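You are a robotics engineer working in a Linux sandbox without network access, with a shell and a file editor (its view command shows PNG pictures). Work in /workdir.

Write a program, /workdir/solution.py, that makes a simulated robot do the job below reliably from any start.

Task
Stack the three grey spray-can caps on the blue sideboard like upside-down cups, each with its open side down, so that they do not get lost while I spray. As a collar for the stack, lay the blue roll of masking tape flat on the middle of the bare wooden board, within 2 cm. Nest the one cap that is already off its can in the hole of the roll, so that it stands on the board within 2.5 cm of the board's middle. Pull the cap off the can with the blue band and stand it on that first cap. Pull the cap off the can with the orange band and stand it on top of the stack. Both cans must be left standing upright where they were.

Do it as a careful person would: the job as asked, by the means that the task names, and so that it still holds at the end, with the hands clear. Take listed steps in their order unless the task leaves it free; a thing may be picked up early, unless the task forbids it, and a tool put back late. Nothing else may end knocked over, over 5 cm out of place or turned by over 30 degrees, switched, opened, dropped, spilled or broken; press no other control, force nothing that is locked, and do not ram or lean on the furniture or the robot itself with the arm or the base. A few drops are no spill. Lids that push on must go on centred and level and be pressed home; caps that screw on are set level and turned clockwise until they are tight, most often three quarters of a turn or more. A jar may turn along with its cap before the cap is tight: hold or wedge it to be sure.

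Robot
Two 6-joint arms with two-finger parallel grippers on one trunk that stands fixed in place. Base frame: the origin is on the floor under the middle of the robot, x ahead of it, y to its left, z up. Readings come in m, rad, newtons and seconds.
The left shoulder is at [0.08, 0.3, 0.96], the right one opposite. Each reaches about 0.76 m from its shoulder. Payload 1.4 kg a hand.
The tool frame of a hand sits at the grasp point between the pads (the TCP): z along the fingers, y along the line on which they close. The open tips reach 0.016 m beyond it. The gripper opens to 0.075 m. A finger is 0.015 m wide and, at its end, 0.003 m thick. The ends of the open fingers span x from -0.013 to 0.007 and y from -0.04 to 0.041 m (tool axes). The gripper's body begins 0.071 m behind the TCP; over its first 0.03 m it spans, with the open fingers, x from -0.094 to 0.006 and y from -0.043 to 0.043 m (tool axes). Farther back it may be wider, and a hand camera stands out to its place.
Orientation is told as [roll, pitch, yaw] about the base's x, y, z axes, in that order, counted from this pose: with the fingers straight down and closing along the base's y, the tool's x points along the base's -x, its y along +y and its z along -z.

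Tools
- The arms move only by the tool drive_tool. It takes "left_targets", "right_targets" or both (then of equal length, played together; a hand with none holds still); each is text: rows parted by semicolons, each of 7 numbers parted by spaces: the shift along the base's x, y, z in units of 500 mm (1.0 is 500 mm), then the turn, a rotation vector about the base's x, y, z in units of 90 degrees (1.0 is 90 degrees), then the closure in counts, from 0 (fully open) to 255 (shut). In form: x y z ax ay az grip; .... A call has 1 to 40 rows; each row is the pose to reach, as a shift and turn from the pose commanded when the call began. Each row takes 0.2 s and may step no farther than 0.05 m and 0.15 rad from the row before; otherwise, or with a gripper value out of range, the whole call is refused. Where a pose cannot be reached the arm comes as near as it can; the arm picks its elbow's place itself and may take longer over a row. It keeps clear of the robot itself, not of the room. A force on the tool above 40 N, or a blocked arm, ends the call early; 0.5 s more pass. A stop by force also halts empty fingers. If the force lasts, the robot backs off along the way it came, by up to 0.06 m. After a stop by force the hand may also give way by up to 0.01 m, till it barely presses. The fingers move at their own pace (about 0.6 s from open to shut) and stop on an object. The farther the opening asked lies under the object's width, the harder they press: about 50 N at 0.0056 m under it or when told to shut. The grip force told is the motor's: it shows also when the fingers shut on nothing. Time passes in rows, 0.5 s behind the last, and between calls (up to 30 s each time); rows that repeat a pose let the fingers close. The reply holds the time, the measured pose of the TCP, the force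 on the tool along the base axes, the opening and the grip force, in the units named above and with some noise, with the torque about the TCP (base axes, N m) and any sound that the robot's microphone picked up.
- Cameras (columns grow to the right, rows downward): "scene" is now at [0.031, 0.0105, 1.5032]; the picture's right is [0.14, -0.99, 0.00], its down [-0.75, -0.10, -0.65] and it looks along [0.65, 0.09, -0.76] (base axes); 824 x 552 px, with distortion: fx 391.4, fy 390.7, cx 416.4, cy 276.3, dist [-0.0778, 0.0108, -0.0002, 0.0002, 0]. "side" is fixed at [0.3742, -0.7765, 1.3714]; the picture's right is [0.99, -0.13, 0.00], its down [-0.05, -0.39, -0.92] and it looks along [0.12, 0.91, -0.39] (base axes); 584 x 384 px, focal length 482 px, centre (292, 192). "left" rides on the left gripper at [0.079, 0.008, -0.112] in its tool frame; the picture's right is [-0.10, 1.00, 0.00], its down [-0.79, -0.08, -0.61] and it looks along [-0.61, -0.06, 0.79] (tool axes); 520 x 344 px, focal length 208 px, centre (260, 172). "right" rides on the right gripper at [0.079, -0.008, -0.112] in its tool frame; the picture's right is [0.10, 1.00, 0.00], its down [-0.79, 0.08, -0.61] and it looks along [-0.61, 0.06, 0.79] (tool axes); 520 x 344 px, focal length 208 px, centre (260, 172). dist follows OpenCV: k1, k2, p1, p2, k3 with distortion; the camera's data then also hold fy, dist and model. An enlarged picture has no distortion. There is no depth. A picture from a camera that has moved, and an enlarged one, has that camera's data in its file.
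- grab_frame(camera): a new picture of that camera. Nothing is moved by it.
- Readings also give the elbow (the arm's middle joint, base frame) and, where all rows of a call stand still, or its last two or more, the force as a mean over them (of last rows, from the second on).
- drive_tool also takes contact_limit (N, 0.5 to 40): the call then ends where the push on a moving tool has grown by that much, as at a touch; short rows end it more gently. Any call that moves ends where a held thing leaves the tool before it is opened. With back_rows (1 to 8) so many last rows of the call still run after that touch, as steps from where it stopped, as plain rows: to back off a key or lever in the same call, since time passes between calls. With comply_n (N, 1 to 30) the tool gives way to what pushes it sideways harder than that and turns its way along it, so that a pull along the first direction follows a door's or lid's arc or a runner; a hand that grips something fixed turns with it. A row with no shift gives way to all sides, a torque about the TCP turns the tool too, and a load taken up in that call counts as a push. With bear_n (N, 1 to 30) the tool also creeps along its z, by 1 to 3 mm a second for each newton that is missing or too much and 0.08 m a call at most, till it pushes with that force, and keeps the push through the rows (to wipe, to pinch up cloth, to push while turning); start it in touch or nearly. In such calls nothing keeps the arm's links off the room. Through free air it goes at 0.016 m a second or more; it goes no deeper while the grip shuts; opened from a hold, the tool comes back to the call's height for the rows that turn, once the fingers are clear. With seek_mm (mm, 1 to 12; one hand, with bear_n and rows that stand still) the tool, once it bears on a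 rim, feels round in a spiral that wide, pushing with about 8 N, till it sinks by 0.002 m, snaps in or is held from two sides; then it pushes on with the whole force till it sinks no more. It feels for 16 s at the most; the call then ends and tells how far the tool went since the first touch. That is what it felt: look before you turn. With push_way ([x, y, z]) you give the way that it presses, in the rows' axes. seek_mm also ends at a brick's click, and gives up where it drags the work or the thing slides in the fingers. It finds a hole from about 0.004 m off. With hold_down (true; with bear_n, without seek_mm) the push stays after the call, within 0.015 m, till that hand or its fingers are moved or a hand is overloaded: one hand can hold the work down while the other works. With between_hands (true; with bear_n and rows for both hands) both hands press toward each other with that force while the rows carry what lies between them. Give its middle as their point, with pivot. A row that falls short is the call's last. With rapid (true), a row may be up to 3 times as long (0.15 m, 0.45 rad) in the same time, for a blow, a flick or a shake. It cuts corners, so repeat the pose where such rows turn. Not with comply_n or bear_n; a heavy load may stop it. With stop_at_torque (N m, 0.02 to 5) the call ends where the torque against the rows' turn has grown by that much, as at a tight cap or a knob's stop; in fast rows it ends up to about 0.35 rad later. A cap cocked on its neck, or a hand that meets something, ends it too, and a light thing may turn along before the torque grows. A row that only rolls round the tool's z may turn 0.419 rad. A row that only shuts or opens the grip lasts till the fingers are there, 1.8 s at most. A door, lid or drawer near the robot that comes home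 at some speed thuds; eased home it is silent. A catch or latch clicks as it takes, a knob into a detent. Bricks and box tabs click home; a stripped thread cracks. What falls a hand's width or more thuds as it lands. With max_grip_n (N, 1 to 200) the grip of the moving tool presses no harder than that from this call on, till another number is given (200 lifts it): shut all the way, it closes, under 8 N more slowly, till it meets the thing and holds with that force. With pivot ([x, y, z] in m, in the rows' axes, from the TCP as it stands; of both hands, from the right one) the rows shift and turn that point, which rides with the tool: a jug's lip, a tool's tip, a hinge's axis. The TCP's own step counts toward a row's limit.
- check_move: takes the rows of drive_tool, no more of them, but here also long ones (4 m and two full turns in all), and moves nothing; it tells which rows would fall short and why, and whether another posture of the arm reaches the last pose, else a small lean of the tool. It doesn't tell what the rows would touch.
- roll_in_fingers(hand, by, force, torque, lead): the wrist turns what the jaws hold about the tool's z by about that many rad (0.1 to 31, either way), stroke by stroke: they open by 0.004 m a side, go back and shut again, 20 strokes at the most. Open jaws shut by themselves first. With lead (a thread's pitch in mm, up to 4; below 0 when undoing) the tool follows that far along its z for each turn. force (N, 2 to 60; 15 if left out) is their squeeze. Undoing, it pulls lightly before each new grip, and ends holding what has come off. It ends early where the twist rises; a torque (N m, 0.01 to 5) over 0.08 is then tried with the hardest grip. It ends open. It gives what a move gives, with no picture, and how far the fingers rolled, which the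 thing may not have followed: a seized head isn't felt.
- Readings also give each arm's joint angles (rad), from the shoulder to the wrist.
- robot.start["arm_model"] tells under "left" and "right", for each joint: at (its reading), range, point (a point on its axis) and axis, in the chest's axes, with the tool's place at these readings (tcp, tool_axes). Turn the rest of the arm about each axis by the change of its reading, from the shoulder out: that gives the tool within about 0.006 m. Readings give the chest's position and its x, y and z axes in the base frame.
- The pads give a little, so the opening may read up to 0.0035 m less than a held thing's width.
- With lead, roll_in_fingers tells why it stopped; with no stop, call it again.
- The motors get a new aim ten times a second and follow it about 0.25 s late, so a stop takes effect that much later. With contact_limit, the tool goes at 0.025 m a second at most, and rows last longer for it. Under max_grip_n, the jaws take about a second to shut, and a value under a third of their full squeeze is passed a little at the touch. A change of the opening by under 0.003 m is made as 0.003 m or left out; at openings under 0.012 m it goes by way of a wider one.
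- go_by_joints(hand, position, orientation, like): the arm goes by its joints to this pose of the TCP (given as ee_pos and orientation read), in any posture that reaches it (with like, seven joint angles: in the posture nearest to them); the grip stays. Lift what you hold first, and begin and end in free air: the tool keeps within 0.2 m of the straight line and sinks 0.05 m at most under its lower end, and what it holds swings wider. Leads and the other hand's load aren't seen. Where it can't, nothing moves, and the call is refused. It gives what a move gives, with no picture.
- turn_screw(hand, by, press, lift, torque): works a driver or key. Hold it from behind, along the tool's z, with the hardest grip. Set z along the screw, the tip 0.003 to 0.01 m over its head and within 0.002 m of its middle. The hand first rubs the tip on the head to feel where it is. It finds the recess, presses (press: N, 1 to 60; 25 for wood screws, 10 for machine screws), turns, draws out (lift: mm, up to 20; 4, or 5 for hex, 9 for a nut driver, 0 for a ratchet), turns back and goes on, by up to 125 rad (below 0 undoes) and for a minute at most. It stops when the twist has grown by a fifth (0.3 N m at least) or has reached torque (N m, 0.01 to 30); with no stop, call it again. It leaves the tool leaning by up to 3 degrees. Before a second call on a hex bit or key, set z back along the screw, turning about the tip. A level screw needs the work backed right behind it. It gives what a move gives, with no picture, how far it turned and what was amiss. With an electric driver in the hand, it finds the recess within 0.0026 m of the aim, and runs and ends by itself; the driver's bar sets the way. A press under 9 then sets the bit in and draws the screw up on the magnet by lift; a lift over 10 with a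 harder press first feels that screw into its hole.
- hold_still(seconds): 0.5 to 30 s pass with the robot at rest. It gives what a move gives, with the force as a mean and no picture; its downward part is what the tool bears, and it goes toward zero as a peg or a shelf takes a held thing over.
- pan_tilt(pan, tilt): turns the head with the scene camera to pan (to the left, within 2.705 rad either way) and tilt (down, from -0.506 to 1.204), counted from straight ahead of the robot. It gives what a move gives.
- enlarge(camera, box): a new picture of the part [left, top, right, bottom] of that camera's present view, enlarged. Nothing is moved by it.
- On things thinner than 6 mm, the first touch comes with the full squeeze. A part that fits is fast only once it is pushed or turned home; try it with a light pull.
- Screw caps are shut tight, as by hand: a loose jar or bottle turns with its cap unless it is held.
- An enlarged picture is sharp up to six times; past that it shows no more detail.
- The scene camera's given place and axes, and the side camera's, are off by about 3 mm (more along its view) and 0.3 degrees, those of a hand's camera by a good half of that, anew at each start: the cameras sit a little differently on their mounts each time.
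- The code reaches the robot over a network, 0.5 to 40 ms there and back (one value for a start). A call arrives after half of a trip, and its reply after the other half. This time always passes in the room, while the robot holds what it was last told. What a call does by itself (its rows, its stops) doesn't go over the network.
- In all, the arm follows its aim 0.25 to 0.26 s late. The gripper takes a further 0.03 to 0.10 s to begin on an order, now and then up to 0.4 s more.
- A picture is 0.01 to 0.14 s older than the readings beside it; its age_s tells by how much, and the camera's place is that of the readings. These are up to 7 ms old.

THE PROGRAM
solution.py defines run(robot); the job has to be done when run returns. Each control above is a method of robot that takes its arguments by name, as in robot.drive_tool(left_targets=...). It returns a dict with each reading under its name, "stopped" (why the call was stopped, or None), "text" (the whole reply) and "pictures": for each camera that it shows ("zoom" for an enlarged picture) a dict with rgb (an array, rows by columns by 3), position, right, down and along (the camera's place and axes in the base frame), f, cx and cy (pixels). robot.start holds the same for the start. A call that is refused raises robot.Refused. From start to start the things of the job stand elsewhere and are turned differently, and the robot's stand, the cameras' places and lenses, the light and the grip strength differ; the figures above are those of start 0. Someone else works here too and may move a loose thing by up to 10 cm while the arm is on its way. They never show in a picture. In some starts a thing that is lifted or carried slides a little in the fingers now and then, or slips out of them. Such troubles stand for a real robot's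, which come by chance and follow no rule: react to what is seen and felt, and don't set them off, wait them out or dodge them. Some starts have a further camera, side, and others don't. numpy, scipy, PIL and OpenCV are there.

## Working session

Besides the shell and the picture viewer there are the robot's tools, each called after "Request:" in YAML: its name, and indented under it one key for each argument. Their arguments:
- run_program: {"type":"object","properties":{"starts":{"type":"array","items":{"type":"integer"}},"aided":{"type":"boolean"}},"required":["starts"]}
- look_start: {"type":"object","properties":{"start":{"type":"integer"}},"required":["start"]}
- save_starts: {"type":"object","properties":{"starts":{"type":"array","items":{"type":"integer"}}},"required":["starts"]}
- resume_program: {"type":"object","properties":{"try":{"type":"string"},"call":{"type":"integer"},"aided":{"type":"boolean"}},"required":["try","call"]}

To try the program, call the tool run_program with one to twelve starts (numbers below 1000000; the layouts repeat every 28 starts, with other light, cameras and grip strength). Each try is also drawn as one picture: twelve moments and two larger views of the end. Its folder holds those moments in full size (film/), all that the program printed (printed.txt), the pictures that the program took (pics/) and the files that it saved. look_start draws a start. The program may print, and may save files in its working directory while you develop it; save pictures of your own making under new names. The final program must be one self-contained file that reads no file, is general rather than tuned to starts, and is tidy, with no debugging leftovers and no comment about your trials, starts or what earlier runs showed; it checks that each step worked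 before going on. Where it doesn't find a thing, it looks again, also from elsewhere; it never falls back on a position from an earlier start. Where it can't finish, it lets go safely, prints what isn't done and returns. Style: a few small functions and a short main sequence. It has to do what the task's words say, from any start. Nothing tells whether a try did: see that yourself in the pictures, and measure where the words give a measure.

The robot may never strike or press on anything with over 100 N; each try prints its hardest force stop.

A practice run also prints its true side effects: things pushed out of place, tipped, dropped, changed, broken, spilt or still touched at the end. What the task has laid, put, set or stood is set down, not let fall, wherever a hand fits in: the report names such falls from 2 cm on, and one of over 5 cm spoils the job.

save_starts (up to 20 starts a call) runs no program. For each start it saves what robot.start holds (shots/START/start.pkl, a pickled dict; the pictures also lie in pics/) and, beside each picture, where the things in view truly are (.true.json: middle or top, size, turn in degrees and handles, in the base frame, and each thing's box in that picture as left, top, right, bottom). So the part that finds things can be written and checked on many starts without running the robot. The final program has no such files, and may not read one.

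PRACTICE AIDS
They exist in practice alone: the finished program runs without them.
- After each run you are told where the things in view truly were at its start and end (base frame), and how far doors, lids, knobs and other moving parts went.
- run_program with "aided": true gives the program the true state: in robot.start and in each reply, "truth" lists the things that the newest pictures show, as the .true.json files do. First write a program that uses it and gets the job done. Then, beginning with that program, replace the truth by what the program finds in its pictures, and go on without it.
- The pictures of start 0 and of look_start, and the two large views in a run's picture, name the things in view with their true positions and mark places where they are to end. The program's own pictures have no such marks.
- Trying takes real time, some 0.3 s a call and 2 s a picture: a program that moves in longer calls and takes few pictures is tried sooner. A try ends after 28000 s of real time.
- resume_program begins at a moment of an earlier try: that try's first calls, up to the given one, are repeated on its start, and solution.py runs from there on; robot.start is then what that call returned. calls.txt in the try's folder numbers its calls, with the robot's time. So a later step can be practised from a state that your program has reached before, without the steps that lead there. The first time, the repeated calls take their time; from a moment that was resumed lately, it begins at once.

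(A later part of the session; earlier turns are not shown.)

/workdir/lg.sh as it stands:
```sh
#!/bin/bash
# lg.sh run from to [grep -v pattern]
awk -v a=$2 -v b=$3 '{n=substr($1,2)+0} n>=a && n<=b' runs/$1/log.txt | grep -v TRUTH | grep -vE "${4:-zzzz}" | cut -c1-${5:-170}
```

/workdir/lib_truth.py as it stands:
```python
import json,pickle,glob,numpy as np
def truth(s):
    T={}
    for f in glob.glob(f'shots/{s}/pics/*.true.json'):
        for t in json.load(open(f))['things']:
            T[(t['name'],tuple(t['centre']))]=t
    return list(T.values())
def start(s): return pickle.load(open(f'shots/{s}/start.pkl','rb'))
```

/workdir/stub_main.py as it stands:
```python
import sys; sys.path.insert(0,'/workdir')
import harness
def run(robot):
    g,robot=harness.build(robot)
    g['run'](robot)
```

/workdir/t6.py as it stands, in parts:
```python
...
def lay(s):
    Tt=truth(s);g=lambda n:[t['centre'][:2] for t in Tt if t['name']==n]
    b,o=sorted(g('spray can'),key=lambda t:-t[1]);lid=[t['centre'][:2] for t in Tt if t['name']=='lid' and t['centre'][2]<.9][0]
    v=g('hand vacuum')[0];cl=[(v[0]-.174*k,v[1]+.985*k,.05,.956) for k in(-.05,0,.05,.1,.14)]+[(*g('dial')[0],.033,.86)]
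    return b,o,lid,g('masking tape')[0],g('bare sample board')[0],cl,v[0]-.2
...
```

View /tmp/m1.png

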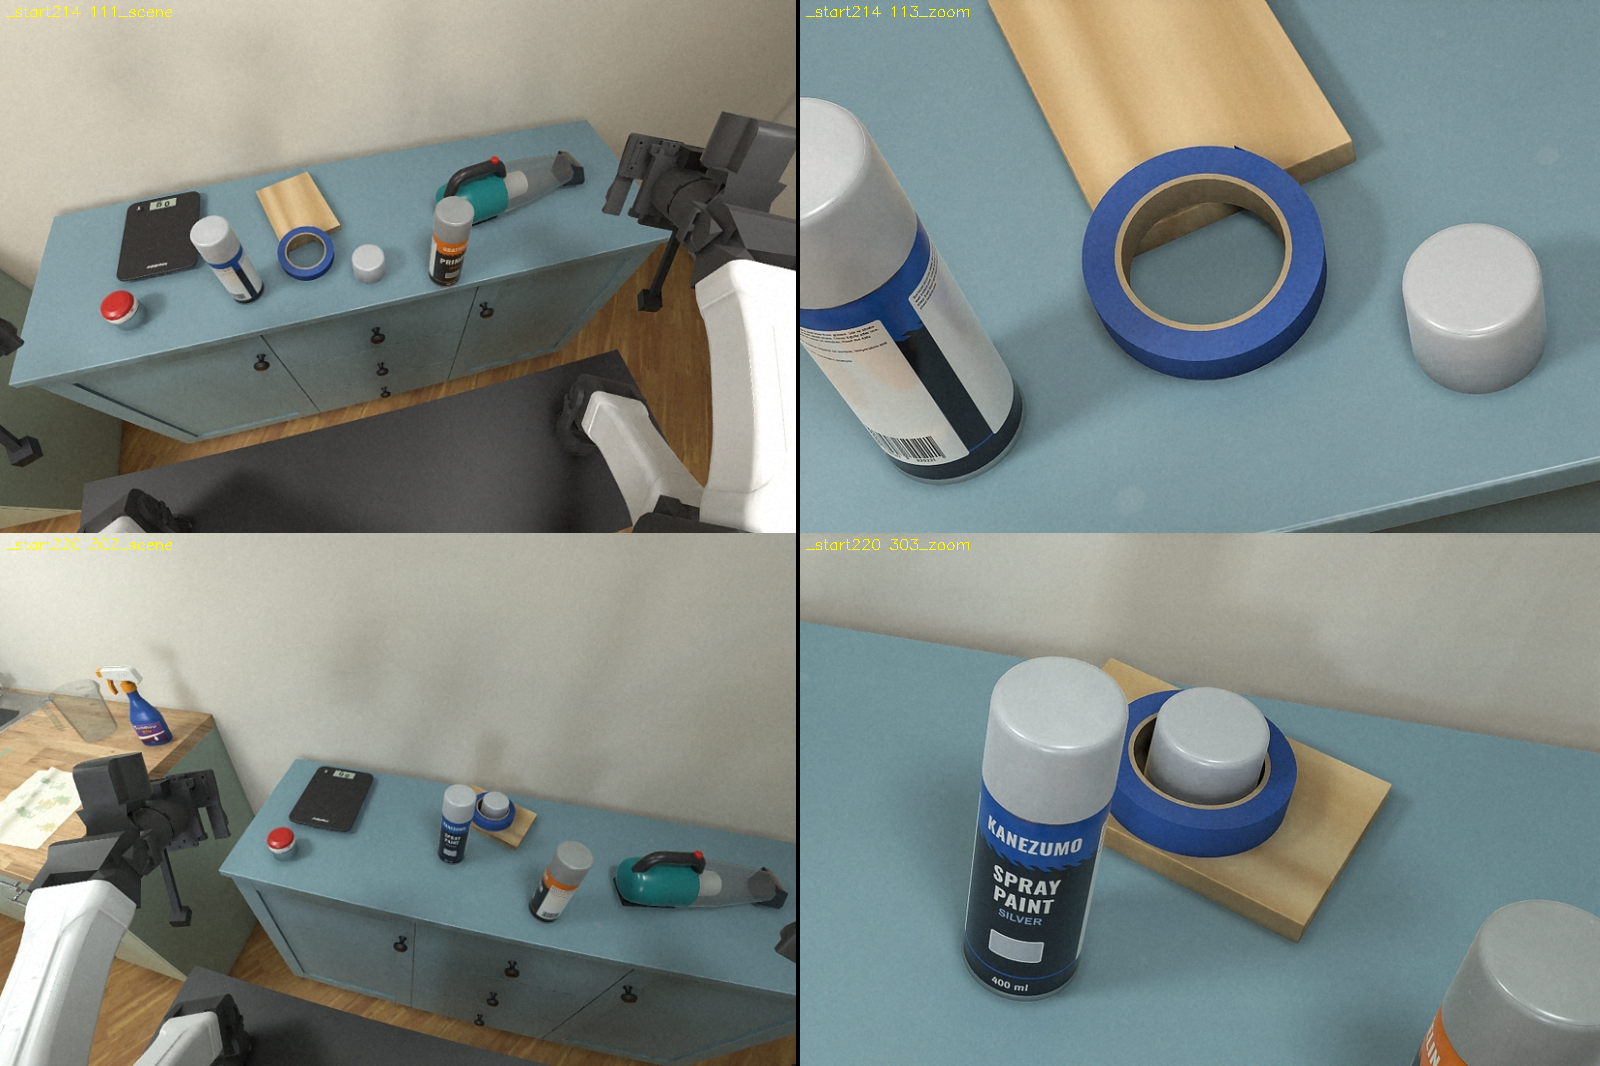

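```bash
cd /workdir && grep -n "go_by" runs/037_start220/calls.txt runs/037_start200/calls.txt; awk 'NR>=195 && NR<=250' runs/037_start220/calls.txt | tr '\n' ';'; ls runs/037_start220/film; python3 -c "
from t6 import lay
print(lay(24))"; cat t21.py
```

```text
runs/037_start220/calls.txt:258:258 295.5 s go_by_joints
runs/037_start200/calls.txt:292:292 376.5 s go_by_joints
195 216.0 s drive_tool;196 216.7 s drive_tool;197 217.5 s drive_tool;198 218.2 s drive_tool;199 218.9 s drive_tool;200 219.7 s drive_tool;201 220.4 s drive_tool;202 220.4 s grab_frame;203 220.5 s grab_frame;204 221.5 s drive_tool;205 222.2 s drive_tool;206 222.9 s drive_tool;207 223.6 s drive_tool;208 224.9 s drive_tool;209 225.8 s drive_tool;210 226.5 s drive_tool;211 227.2 s drive_tool;212 227.9 s drive_tool;213 228.8 s drive_tool;214 229.6 s drive_tool;215 230.3 s drive_tool;216 230.3 s grab_frame;217 230.4 s grab_frame;218 231.2 s drive_tool;219 232.0 s drive_tool;220 232.7 s drive_tool;221 233.5 s drive_tool;222 234.2 s drive_tool;223 234.9 s drive_tool;224 235.9 s drive_tool;225 236.6 s drive_tool;226 237.3 s drive_tool;227 238.2 s drive_tool;228 241.3 s drive_tool;229 248.6 s drive_tool;230 249.6 s pan_tilt;231 249.6 s grab_frame;232 250.9 s enlarge;233 252.0 s enlarge;234 252.2 s enlarge;235 252.9 s enlarge;236 253.5 s enlarge;237 272.2 s drive_tool;238 272.2 s grab_frame;239 273.7 s drive_tool;240 274.4 s drive_tool;241 275.1 s drive_tool;242 275.8 s drive_tool;243 275.8 s grab_frame;244 276.8 s drive_tool;245 277.5 s drive_tool;246 278.2 s drive_tool;247 279.1 s drive_tool;248 279.1 s grab_frame;249 279.9 s drive_tool;250 279.9 s grab_frame;00_0s.png
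01_17s.png
02_52s.png
03_71s.png
04_98s.png
05_128s.png
06_169s.png
07_209s.png
08_250s.png
09_315s.png
10_354s.png
11_391s.png
([0.478, 0.286], [0.462, -0.182], [0.46, -0.062], [0.491, 0.142], [0.698, -0.053], [(0.5787, -0.57025, 0.05, 0.956), (0.57, -0.521, 0.05, 0.956), (0.5612999999999999, -0.47175, 0.05, 0.956), (0.5526, -0.4225, 0.05, 0.956), (0.5456399999999999, -0.3831, 0.05, 0.956), (0.47, 0.418, 0.033, 0.86)], 0.36999999999999994)
from t13 import *
import time
for s in map(int,sys.argv[1:]) if sys.argv[1:] else range(28):
    w,arms=world(s);w.tape=Pose(w.board.p+BOARD_H*UP);w.stack=[w.tape];w.loose=[];out='%2d'%s
    for name in ('blue','orange'):
        can=w.cans[name]
        t=time.time();P=[plan_pull(a,can,can) for a in arms];c,holder,spot,pick,hold,back,pull,put=cheapest(P);puller=holder.other
        posts=w.posts(without=[can])
        out+=' | %s (%4.1f %4.1f) r%.2f spot %s y%d pull y%d t%d c%.1f %s %.0fs'%(holder.name[0],P[0][0],min(P[1][0],99),norm(flat(can.p-shoulder_axis(holder.side))),spot[:2].round(2),np.degrees(level_numbers(hold)[3]),*np.degrees(level_numbers(pull)[3:]),pose_cost(puller,pull,posts,holder.balls(hold)[:2]),'D s%d'%(puller.balls(put)[2]*1e3) if put else '-',time.time()-t)
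        w.capped[name]=False;w.stack.append(w.stack[-1]+CAP_H*UP)
    print(out,flush=True)
```

View /workdir/runs/037_start220/film.png

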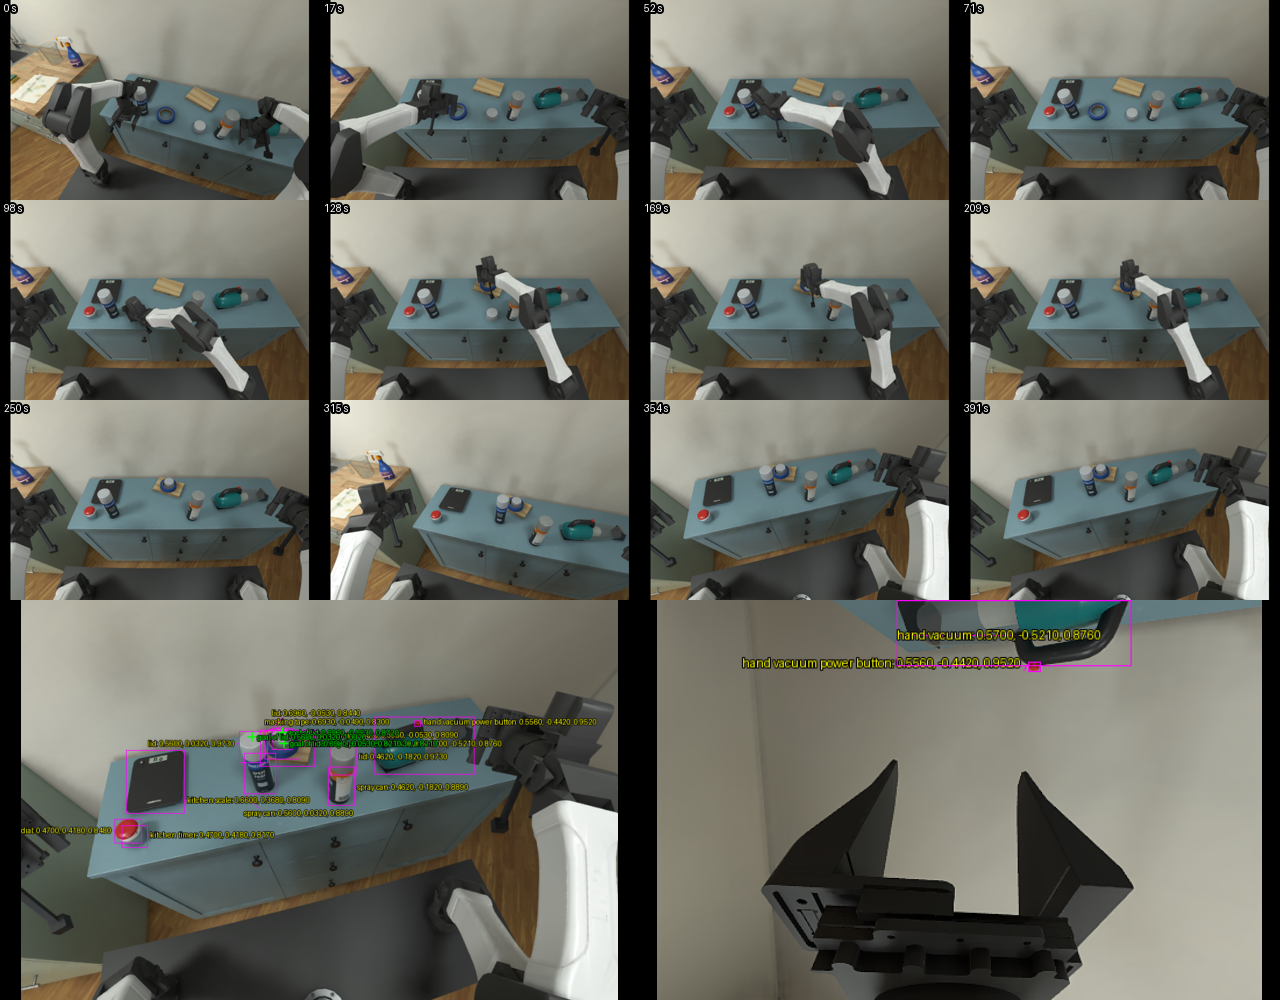

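```bash
cd /workdir && awk 'NR>=250 && NR<=266' runs/037_start220/calls.txt | tr '\n' ';'; awk 'NR>=283 && NR<=296' runs/037_start200/calls.txt | tr '\n' ';'; cat > solution.py <<'E'
def run(robot):
    print(robot.start["text"][:2500])
E
python3 t21.py 24 4
```

```text
250 279.9 s grab_frame;251 281.4 s drive_tool;252 282.1 s drive_tool;253 283.1 s drive_tool;254 284.0 s drive_tool;255 284.9 s drive_tool;256 285.8 s drive_tool;257 294.8 s drive_tool;258 295.5 s go_by_joints;259 296.2 s drive_tool;260 297.0 s drive_tool;261 297.7 s drive_tool;262 298.4 s drive_tool;263 299.1 s drive_tool;264 299.9 s drive_tool;265 300.6 s drive_tool;266 301.3 s drive_tool;283 360.6 s drive_tool;284 361.3 s drive_tool;285 362.8 s drive_tool;286 363.7 s drive_tool;287 364.6 s drive_tool;288 365.6 s drive_tool;289 366.5 s drive_tool;290 367.2 s drive_tool;291 375.8 s drive_tool;292 376.5 s go_by_joints;293 377.3 s drive_tool;294 378.0 s drive_tool;295 378.8 s drive_tool;296 379.6 s drive_tool;24 | l ( 5.1 16.0) r0.42 spot [0.54 0.  ] y-80 pull y85 t70 c0.5 D s48 9s | r ( 8.8  6.3) r0.42 spot [0.46 0.  ] y80 pull y-95 t62 c0.3 - 7s
 4 | l ( 4.6  8.9) r0.45 spot [0.46 0.  ] y-80 pull y95 t66 c0.4 D s47 2s | r (14.6  5.5) r0.53 spot [ 0.46 -0.04] y80 pull y-80 t74 c0.6 D s82 6s
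```

Request:
resume_program:
  try: "037_start220"
  call: 257
  aided: true

```text
start 220: the program ran to its end; ended at 295 s after 0 calls; force stops 0; side effects: spray paint was pushed out of place; spray paint/cap is still touched; picture: runs/039_start220/film.png
truly, at the start (base frame, m): masking tape middle [0.491, 0.142, 0.812], turned 115.0 degrees; bare sample board middle [0.698, -0.053, 0.809], turned 68.0 degrees; lid middle [0.46, -0.062, 0.826], turned 90.0 degrees; spray can middle [0.478, 0.286, 0.889], turned -48.0 degrees; lid middle [0.478, 0.286, 0.973], turned -48.0 degrees; spray can middle [0.462, -0.182, 0.889], turned 158.0 degrees; lid middle [0.462, -0.182, 0.973], turned 158.0 degrees; hand vacuum power button middle [0.556, -0.442, 0.952], slid to -0.0 (shut 0.0, open 0.002); hand vacuum middle [0.57, -0.521, 0.876], turned 100.0 degrees; top sideboard drawer middle [0.524, -0.15, 0.63], slid to 0.0 (shut 0.0, open 0.308); kitchen scale middle [0.66, 0.368, 0.809], turned 90.0 degrees
truly, at the end (base frame, m): masking tape middle [0.693, -0.049, 0.83], turned 93.0 degrees; bare sample board middle [0.698, -0.053, 0.809], turned 68.0 degrees; lid middle [0.696, -0.053, 0.844], turned 83.0 degrees; spray can middle [0.554, 0.027, 0.891], turned -100.0 degrees; lid middle [0.549, 0.024, 0.975], turned -100.0 degrees; spray can middle [0.462, -0.182, 0.889], turned 158.0 degrees; lid middle [0.462, -0.182, 0.973], turned 158.0 degrees; hand vacuum power button middle [0.556, -0.442, 0.952], slid to -0.0 (shut 0.0, open 0.002); hand vacuum middle [0.57, -0.521, 0.876], turned 100.0 degrees; top sideboard drawer middle [0.524, -0.15, 0.63], slid to 0.0 (shut 0.0, open 0.308); kitchen scale middle [0.66, 0.368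, 0.809], turned 90.0 degrees
truly, parts that move: hand vacuum power button slides from 0 (shut) to 2 (open) mm: -0 at the start, -0 to -0 on the way, -0 at the end; top sideboard drawer slides from 0 (shut) to 308 (open) mm: 0 at the start, 0 to 0 on the way, 0 at the end; kitchen scale tare button slides from 0 (shut) to 2 (open) mm: -0 at the start, -0 to -0 on the way, -0 at the end; left sideboard door turns from 0 (shut) to 108 (open) degrees: 0 at the start, 0 to 0 on the way, 0 at the end
time: 294.8
left_ee_pos: [0.5463, -0.0089, 1.0017]
left_orientation: [1.537, -1.38, -2.952]
left_ft_force: [-6.7, 2.9, 2.1]
left_wrist_torque: [0.18, 0.24, -0.02]
left_opening: 0.0619
left_grasp_force: 33.6
left_joint angles: [0.312, 0.654, 0.0, 1.665, -0.735, 0.471, -0.201]
left_elbow: [0.232, 0.244, 1.169]
right_ee_pos: [0.2949, -0.4259, 1.0946]
right_orientation: [0.026, -1.04, -0.515]
right_ft_force: [1.1, 0.1, 0.8]
right_wrist_torque: [0.01, 0.06, -0.06]
right_opening: 0.0749
right_grasp_force: 0.1
right_joint angles: [-0.503, -0.712, 0.0, 2.14, 0.672, 1.557, 0.007]
right_elbow: [-0.0741, -0.227, 1.1598]
left joints allow a turn about the tool's z of: [1.745, -2.269]
chest position: [0.0, -0.0, 0.96]
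chest axes: [[1.0, 0.0, 0.0], [0.0, 1.0, 0.0], [0.0, 0.0, 1.0]]
head pan, tilt: [0.002, 0.902]
```

```bash
cd /workdir && cp stub_main.py solution.py; grep -n "lay_tape" runs/038_start220/log.txt | head; ./lg.sh 038_start220 62 135 'zzz' 200 | head -130
```

```text
83:#43 73s > lay_tape
#62 101s     T ('maskin', [0.491, 0.144, 0.813], 0)
#62 101s     d r [0.4508 0.174  0.8228] yt [46.3 56.1] lead [-0. -3. -7.] [-0.6  0.3 -0. ] F [-0.6, -0.2, 2.1] 0.0186
#62 101s   grip r (0.0, 30) -> 0.0186 26.0
#63 101s   fit TAPE hand [0.4855 0.145  0.8002] d [0.3 2.5 0.2] tilt 0.1 q 0.96
#64 103s     T ('maskin', [0.485, 0.135, 0.816], 2)
#64 103s     d r [0.4448 0.1643 0.8275] yt [46.3 52.7] lead [ 6.  6. 23.] [ 2.  -1.9  0. ] F [-1.0, 0.4, -3.2] 0.0182
#65 104s     T ('maskin', [0.492, 0.144, 0.846], 1)
#65 104s     d r [0.4504 0.174  0.8569] yt [46.6 55.6] lead [ 6.  6. 24.] [ 2.3 -2.3 -0.2] F [3.9, 4.8, -3.8] 0.0182
#66 104s   fit TAPE hand [0.4855 0.1455 0.8346] d [0.5 0.5 0.4] tilt 1.7 q 0.94
#66 104s   route r [ 0.648 -0.017  0.88 ] [17. 54.] n 17 cost 0.0 0.6 0.6 cpu 1.5
#67 109s     T ('maskin', [0.656, -0.063, 0.862], 0)
#67 109s     d r [ 0.6431 -0.0149  0.8748] yt [17.2 53.1] lead [ 5. -2.  5.] [ 0.3 -1.  -0.7] F [-13.4, -6.4, -1.0] 0.0182
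#68 109s   fit TAPE hand [ 0.6588 -0.0569  0.8525] d [-0.1  0.4 -0.1] tilt 0.1 q 0.99
#69 109s   fit BOARD hand [ 0.7003 -0.0471  0.8024] d [8.3 3.9 2.4] tilt 1.3 q 0.98
#69 109s   corr r [ 9. -1. -7.] [-0.1 -1.3  0.1]
#70 111s     T ('maskin', [0.706, -0.05, 0.87], 2)
#70 111s SHORT right hand out of reach, approached as far as the arm can: row 4 (row 4: the arm is stretched; short by 0.005 m and 0.0 rad)
#70 111s     d r [ 0.6726 -0.0111  0.8512] yt [16.3 52.8] lead [ 5. -2.  5.] [ 0.3 -1.  -0.7] F [-0.2, -0.1, -0.6] 0.0182
#71 112s     T ('maskin', [0.708, -0.05, 0.868], 3)
#71 112s     d r [ 0.6779 -0.0081  0.8548] yt [16.4 54.4] lead [ 4. -3.  7.] [ 0.2 -0.7 -0.6] F [-0.7, -0.8, -1.5] 0.0182
#71 112s   settle r [ 0.676 -0.009  0.856] yt [17. 54.] calls 2 miss [ 1.4  0.9 -1.5] lead [ 4. -3.  7.] slack 0
#72 112s   fit TAPE hand [ 0.6939 -0.0502  0.8334] d [ 0.5 -0.1  1. ] tilt 0.1 q 0.97
#73 112s     T ('maskin', [0.708, -0.05, 0.867], 3)
#73 112s   fit BOARD hand [ 0.6898 -0.0486  0.7902] d [-2.2  2.4 -9.8] tilt 1.4 q 1.00
#74 113s     T ('maskin', [0.694, -0.057, 0.837], 1)
#74 113s     d r [ 0.6719 -0.0137  0.844 ] yt [16.4 52.7] lead [ 8.  2. 25.] [ 1.  -2.8 -0.3] F [-1.5, -0.8, -2.1] 0.0182
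#75 114s     T ('maskin', [0.698, -0.054, 0.842], 1)
#75 114s     d r [ 0.6805 -0.0064  0.8644] yt [16.5 56.6] lead [ 2. -1.  2.] [-0.3 -0.5 -0.1] F [2.3, 0.2, -1.2] 0.0182
#76 114s     T ('maskin', [0.692, -0.056, 0.841], 1)
#76 114s     d r [ 0.676  -0.0088  0.8608] yt [16.8 55.2] lead [ 2. -1.  2.] [-0.1 -0.4 -0.2] F [-4.2, -1.5, 1.7] 0.0182
#77 115s     T ('maskin', [0.696, -0.053, 0.842], 1)
#77 115s     d r [ 0.6801 -0.0063  0.8714] yt [16.8 56.9] lead [ -2.  -4. -11.] [-0.9  1.4 -0.2] F [-4.7, -2.2, 1.3] 0.0182
#78 116s     T ('maskin', [0.691, -0.056, 0.835], 1)
#78 116s     d r [ 0.6726 -0.011   0.8578] yt [16.9 53.8] lead [ 2. -2. -2.] [-0.2  0.2 -0.4] F [-2.2, -0.3, 0.3] 0.0182
#79 117s     T ('maskin', [0.698, -0.053, 0.831], 0)
#79 117s     d r [ 0.6803 -0.006   0.8667] yt [16.6 56.6] lead [ -4.  -5. -14.] [-1.   2.1 -0.4] F [-2.3, -1.0, 1.7] 0.0182
#80 117s     T ('maskin', [0.694, -0.054, 0.836], 1)
#80 117s     d r [ 0.6724 -0.0113  0.8602] yt [16.6 53.7] lead [  0.  -3. -10.] [-0.4  0.7 -0.4] F [-4.6, -2.3, 1.6] 0.0182
#81 118s     T ('maskin', [0.698, -0.052, 0.831], 0)
#81 118s     d r [ 0.6741 -0.01    0.8517] yt [16.5 53.9] lead [ 2. -2. -5.] [-0.   0.1 -0.3] F [0.8, 0.7, -0.5] 0.0182
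#82 119s     T ('maskin', [0.703, -0.051, 0.832], 2)
#82 119s     d r [ 0.6767 -0.0082  0.8455] yt [16.4 54.6] lead [ 1. -2. -0.] [0.2 0.3 0. ] F [0.5, -0.3, 0.2] 0.0182
#83 120s     T ('maskin', [0.698, -0.053, 0.833], 2)
#83 120s     d r [ 0.6725 -0.0111  0.8326] yt [16.7 53.2] lead [ 5. -0. 10.] [ 0.9 -0.5 -0.1] F [5.7, 2.0, -3.3] 0.0182
#84 120s     T ('maskin', [0.701, -0.05, 0.833], 3)
#84 120s     d r [ 0.6819 -0.0053  0.8544] yt [16.6 56.6] lead [ -3.  -4. -18.] [-0.8  1.8 -0.1] F [-4.5, -2.5, 2.4] 0.0182
#85 121s     T ('maskin', [0.698, -0.051, 0.833], 3)
#85 121s     d r [ 0.6765 -0.008   0.8401] yt [16.9 54.5] lead [-3. -4. -6.] [-0.7  1.6 -0.3] F [5.5, 2.2, -3.3] 0.0182
#86 122s     T ('maskin', [0.695, -0.053, 0.833], 3)
#86 122s     d r [ 0.681  -0.0058  0.855 ] yt [16.7 56.8] lead [ -9.  -8. -25.] [-1.9  3.9 -0.5] F [-0.5, 0.5, 1.9] 0.0182
#87 123s     T ('maskin', [0.693, -0.054, 0.832], 2)
#87 123s     d r [ 0.6772 -0.0088  0.8537] yt [16.8 55.2] lead [-10.  -9. -26.] [-2.   4.2 -0.6] F [-1.1, -0.8, 1.1] 0.0182
#88 123s     T ('maskin', [0.691, -0.055, 0.832], 1)
#88 123s     d r [ 0.6766 -0.0089  0.8571] yt [16.6 55.1] lead [-12.  -9. -34.] [-2.2  4.8 -0.5] F [-3.7, -2.3, 2.7] 0.0182
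#89 124s     d r [ 0.6765 -0.0082  0.8537] yt [16.6 54.9] lead [-13. -10. -35.] [-2.3  5.1 -0.6] F [3.3, 0.7, 2.4] 0.0182
#90 125s     d r [ 0.6736 -0.0117  0.8462] yt [16.5 53.6] lead [-11.  -8. -32.] [-1.9  4.6 -0.5] F [-4.0, -0.7, 2.8] 0.0182
#91 126s     T ('maskin', [0.697, -0.052, 0.832], 2)
#91 126s     d r [ 0.6832 -0.0056  0.8709] yt [16.5 57.7] lead [-21. -12. -63.] [-3.2  8.  -0.3] F [-2.7, -1.0, 7.5] 0.0182
#92 126s     T ('maskin', [0.694, -0.053, 0.832], 2)
#92 126s     d r [ 0.6803 -0.0055  0.862 ] yt [16.5 57. ] lead [-25. -15. -56.] [-4.   9.4 -0.3] F [4.1, 2.2, 3.8] 0.0182
#93 127s     T ('maskin', [0.689, -0.056, 0.831], 1)
#93 127s     d r [ 0.6712 -0.012   0.8521] yt [16.5 53.1] lead [-21. -12. -49.] [-3.3  7.5 -0. ] F [-3.4, -1.1, 4.1] 0.0182
#94 128s     T ('maskin', [0.693, -0.054, 0.832], 1)
#94 128s     d r [ 0.6736 -0.0105  0.8481] yt [16.8 53.6] lead [-19. -11. -48.] [-3.   6.7 -0.2] F [2.5, 1.8, 3.9] 0.0179
#95 129s     T ('maskin', [0.693, -0.054, 0.833], 3)
#95 129s     d r [ 0.6772 -0.0078  0.8534] yt [16.5 55.7] lead [-21. -11. -55.] [-3.2  8.  -0.1] F [-6.2, -2.1, 4.3] 0.0179
#96 130s     d r [ 0.6746 -0.0092  0.8463] yt [16.7 54. ] lead [-20. -11. -53.] [-2.7  7.2 -0.2] F [-1.0, -0.8, 6.1] 0.0179
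#97 130s     T ('maskin', [0.694, -0.053, 0.833], 3)
#97 130s     d r [ 0.6784 -0.0074  0.8531] yt [16.6 55.8] lead [-23. -13. -63.] [-3.2  8.7 -0.2] F [0.6, -0.3, 6.8] 0.0179
#98 131s     d r [ 0.6762 -0.0087  0.8495] yt [16.6 54.7] lead [-23. -13. -62.] [-2.9  8.6 -0.1] F [-0.9, -0.5, 6.9] 0.0179
#99 132s     T ('maskin', [0.695, -0.053, 0.832], 2)
#99 132s     d r [ 0.6771 -0.0085  0.8513] yt [16.5 54.9] lead [-25. -14. -68.] [-3.   9.2 -0.1] F [-3.8, -1.3, 7.8] 0.0179
#100 133s     T ('maskin', [0.695, -0.053, 0.833], 2)
#100 133s     d r [ 0.6787 -0.0075  0.8516] yt [16.7 55.5] lead [-30. -16. -75.] [-3.7 10.6 -0.2] F [-2.2, -0.6, 9.4] 0.0179
#101 133s     d r [ 0.6788 -0.0074  0.855 ] yt [16.6 55.8] lead [-26. -14. -68.] [-3.6  9.5 -0.1] F [-2.5, -2.2, 8.4] 0.0179
#101 133s   down r calls 28 miss [ 2.8  1.4 15.7] lead [-26. -14. -68.] F [-2.5, -2.2, 8.4]
#101 133s > let_go right
#102 134s     T ('maskin', [0.695, -0.052, 0.83], 0)
#102 134s     d r [ 0.6802 -0.0058  0.8502] yt [16.6 56. ] lead [-28. -16. -63.] [-4.2  9.6 -0.1] F [-3.4, -1.2, 6.8] 0.0422
#102 134s   grip r (0.042,) -> 0.0422 0.0
#103 138s     T ('maskin', [0.69, -0.05, 0.83], 0)
#103 138s     d r [ 0.6768 -0.0057  0.959 ] yt [16.6 62.9] lead [-14.  -6. -47.] [-2.8  6.4  0.2] F [9.2, 4.6, 7.8] 0.0422
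#103 138s > park left
#103 138s > park right
#103 138s   route r [ 0.3  -0.42  1.08] [-27.  60.] n 31 cost 25.8 25.8 0.0 cpu 1.5
#104 141s STOP stopped in row 2 (right hand): the arm was blocked (hand on something outside); the commanded pose is now the measured one
#104 141s SHORT right hand out of reach, approached as far as the arm can: row 1 (row 1: joint 3 at its end (1 is at the shoulder); short by 0.028 m and 0.07 rad)
#104 141s     d r [ 0.6683 -0.0072  0.863 ] yt [16.5 48.4] lead [0. 0. 0.] [0. 0. 0.] F [0.8, -0.4, -2.0] 0.0422
#104 141s Setback: stopped in row 2 (right hand): the arm was blocked (hand on something outside); the commanded pose is now the measured one.
#104 141s > park left
#104 141s > park right
#104 141s   route r [ 0.3  -0.42  1.08] [-27.  60.] n 33 cost 31.4 31.4 0.0 cpu 1.4
#105 144s     T ('maskin', [0.681, -0.051, 0.83], 0)
#105 144s STOP stopped in row 4 (right hand): the arm was blocked (hand on something outside); the commanded pose is now the measured one
#105 144s     d r [ 0.6591 -0.0121  0.8599] yt [12.  46.2] lead [0. 0. 0.] [0. 0. 0.] F [-29.1, -14.2, 4.8] 0.0422
#105 144s Setback: stopped in row 4 (right hand): the arm was blocked (hand on something outside); the commanded pose is now the measured one.
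#105 144s > park left
#105 144s > park right
#105 144s   route r [ 0.3  -0.42  1.08] [-27.  60.] n 32 cost 32.0 32.0 0.0 cpu 1.4
#106 165s     T ('maskin', [0.678, -0.052, 0.83], 0)
#106 165s STOP stopped in row 1 (right hand): the force on the tool passed its limit at 40 N (the readings are from after the stop); the commanded pose is now the measured one
#106 165s SHORT right hand out of reach, approached as far as the arm can: row 1 (row 1: joint 3 at its end (1 is at the shoulder); short by 0.017 m and 0.035 rad)
#106 165s     d r [ 0.6516 -0.0176  0.8359] yt [ 6.9 44.1] lead [0. 0. 0.] [0. 0. 0.] F [-91.2, -47.9, 2.3] 0.0422
#106 165s Setback: stopped in row 1 (right hand): the force on the tool passed its limit at 40 N (the readings are from after the stop); the commanded pose is now the measured one.
#106 165s > park left
#106 165s > park right
#106 165s   route r [ 0.3  -0.42  1.08] [-27.  60.] n 36 cost 55.5 55.5 0.0 cpu 1.7
#107 191s     T ('maskin', [0.685, -0.056, 0.83], 0) ('bare s', [0.7, -0.053, 0.809], 0)
#107 191s STOP stopped in row 1 (right hand): the force on the tool passed its limit at 40 N (the readings are from after the stop); the commanded pose is now the measured one
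#107 191s SHORT right hand out of reach, approached as far as the arm can: row 1 (row 1: joint 3 at its end (1 is at the shoulder); short by 0.018 m and 0.017 rad)
#107 191s     d r [ 0.7019 -0.0182  0.8339] yt [-3.4 60.6] lead [0. 0. 0.] [0. 0. 0.] F [-91.7, -49.1, 13.9] 0.0422
#107 191s Setback: stopped in row 1 (right hand): the force on the tool passed its limit at 40 N (the readings are from after the stop); the commanded pose is now the measured one.
#107 191s > park left
#107 191s > park right
#107 191s   route r [ 0.3  -0.42  1.08] [-27.  60.] n 33 cost 56.9 56.9 0.0 cpu 1.6
#108 214s     T ('maskin', [0.694, -0.053, 0.83], 0) ('bare s', [0.693, -0.072, 0.809], 0)
#108 214s STOP stopped in row 1 (right hand): the force on the tool passed its limit at 40 N (the readings are from after the stop); the commanded pose is now the measured one
#108 214s SHORT right hand out of reach, approached as far as the arm can: row 1 (row 1: joint 3 at its end (1 is at the shoulder); short by 0.017 m and 0.017 rad)
#108 214s     d r [ 0.702  -0.0133  0.8345] yt [-2.9 60.8] lead [0. 0. 0.] [0. 0. 0.] F [-97.0, -51.7, 13.6] 0.0422
#108 214s Setback: stopped in row 1 (right hand): the force on the tool passed its limit at 40 N (the readings are from after the stop); the commanded pose is now the measured one.
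#108 214s > park left
#108 214s > park right
#108 214s   route r [ 0.3  -0.42  1.08] [-27.  60.] n 38 cost 58.2 58.2 0.0 cpu 1.6
#109 237s STOP stopped in row 1 (right hand): the force on the tool passed its limit at 40 N (the readings are from after the stop); the commanded pose is now the measured one
#109 237s SHORT right hand out of reach, approached as far as the arm can: row 1 (row 1: joint 3 at its end (1 is at the shoulder); short by 0.018 m and 0.017 rad)
#109 237s     d r [ 0.702  -0.0134  0.8345] yt [-2.9 60.8] lead [0. 0. 0.] [0. 0. 0.] F [-96.7, -52.9, 13.8] 0.0422
#109 237s Setback: stopped in row 1 (right hand): the force on the tool passed its limit at 40 N (the readings are from after the stop); the commanded pose is now the measured one.
#109 237s > park left
#109 237s > park right
#109 237s   route r [ 0.3  -0.42  1.08] [-27.  60.] n 39 cost 58.1 58.1 0.0 cpu 1.6
```

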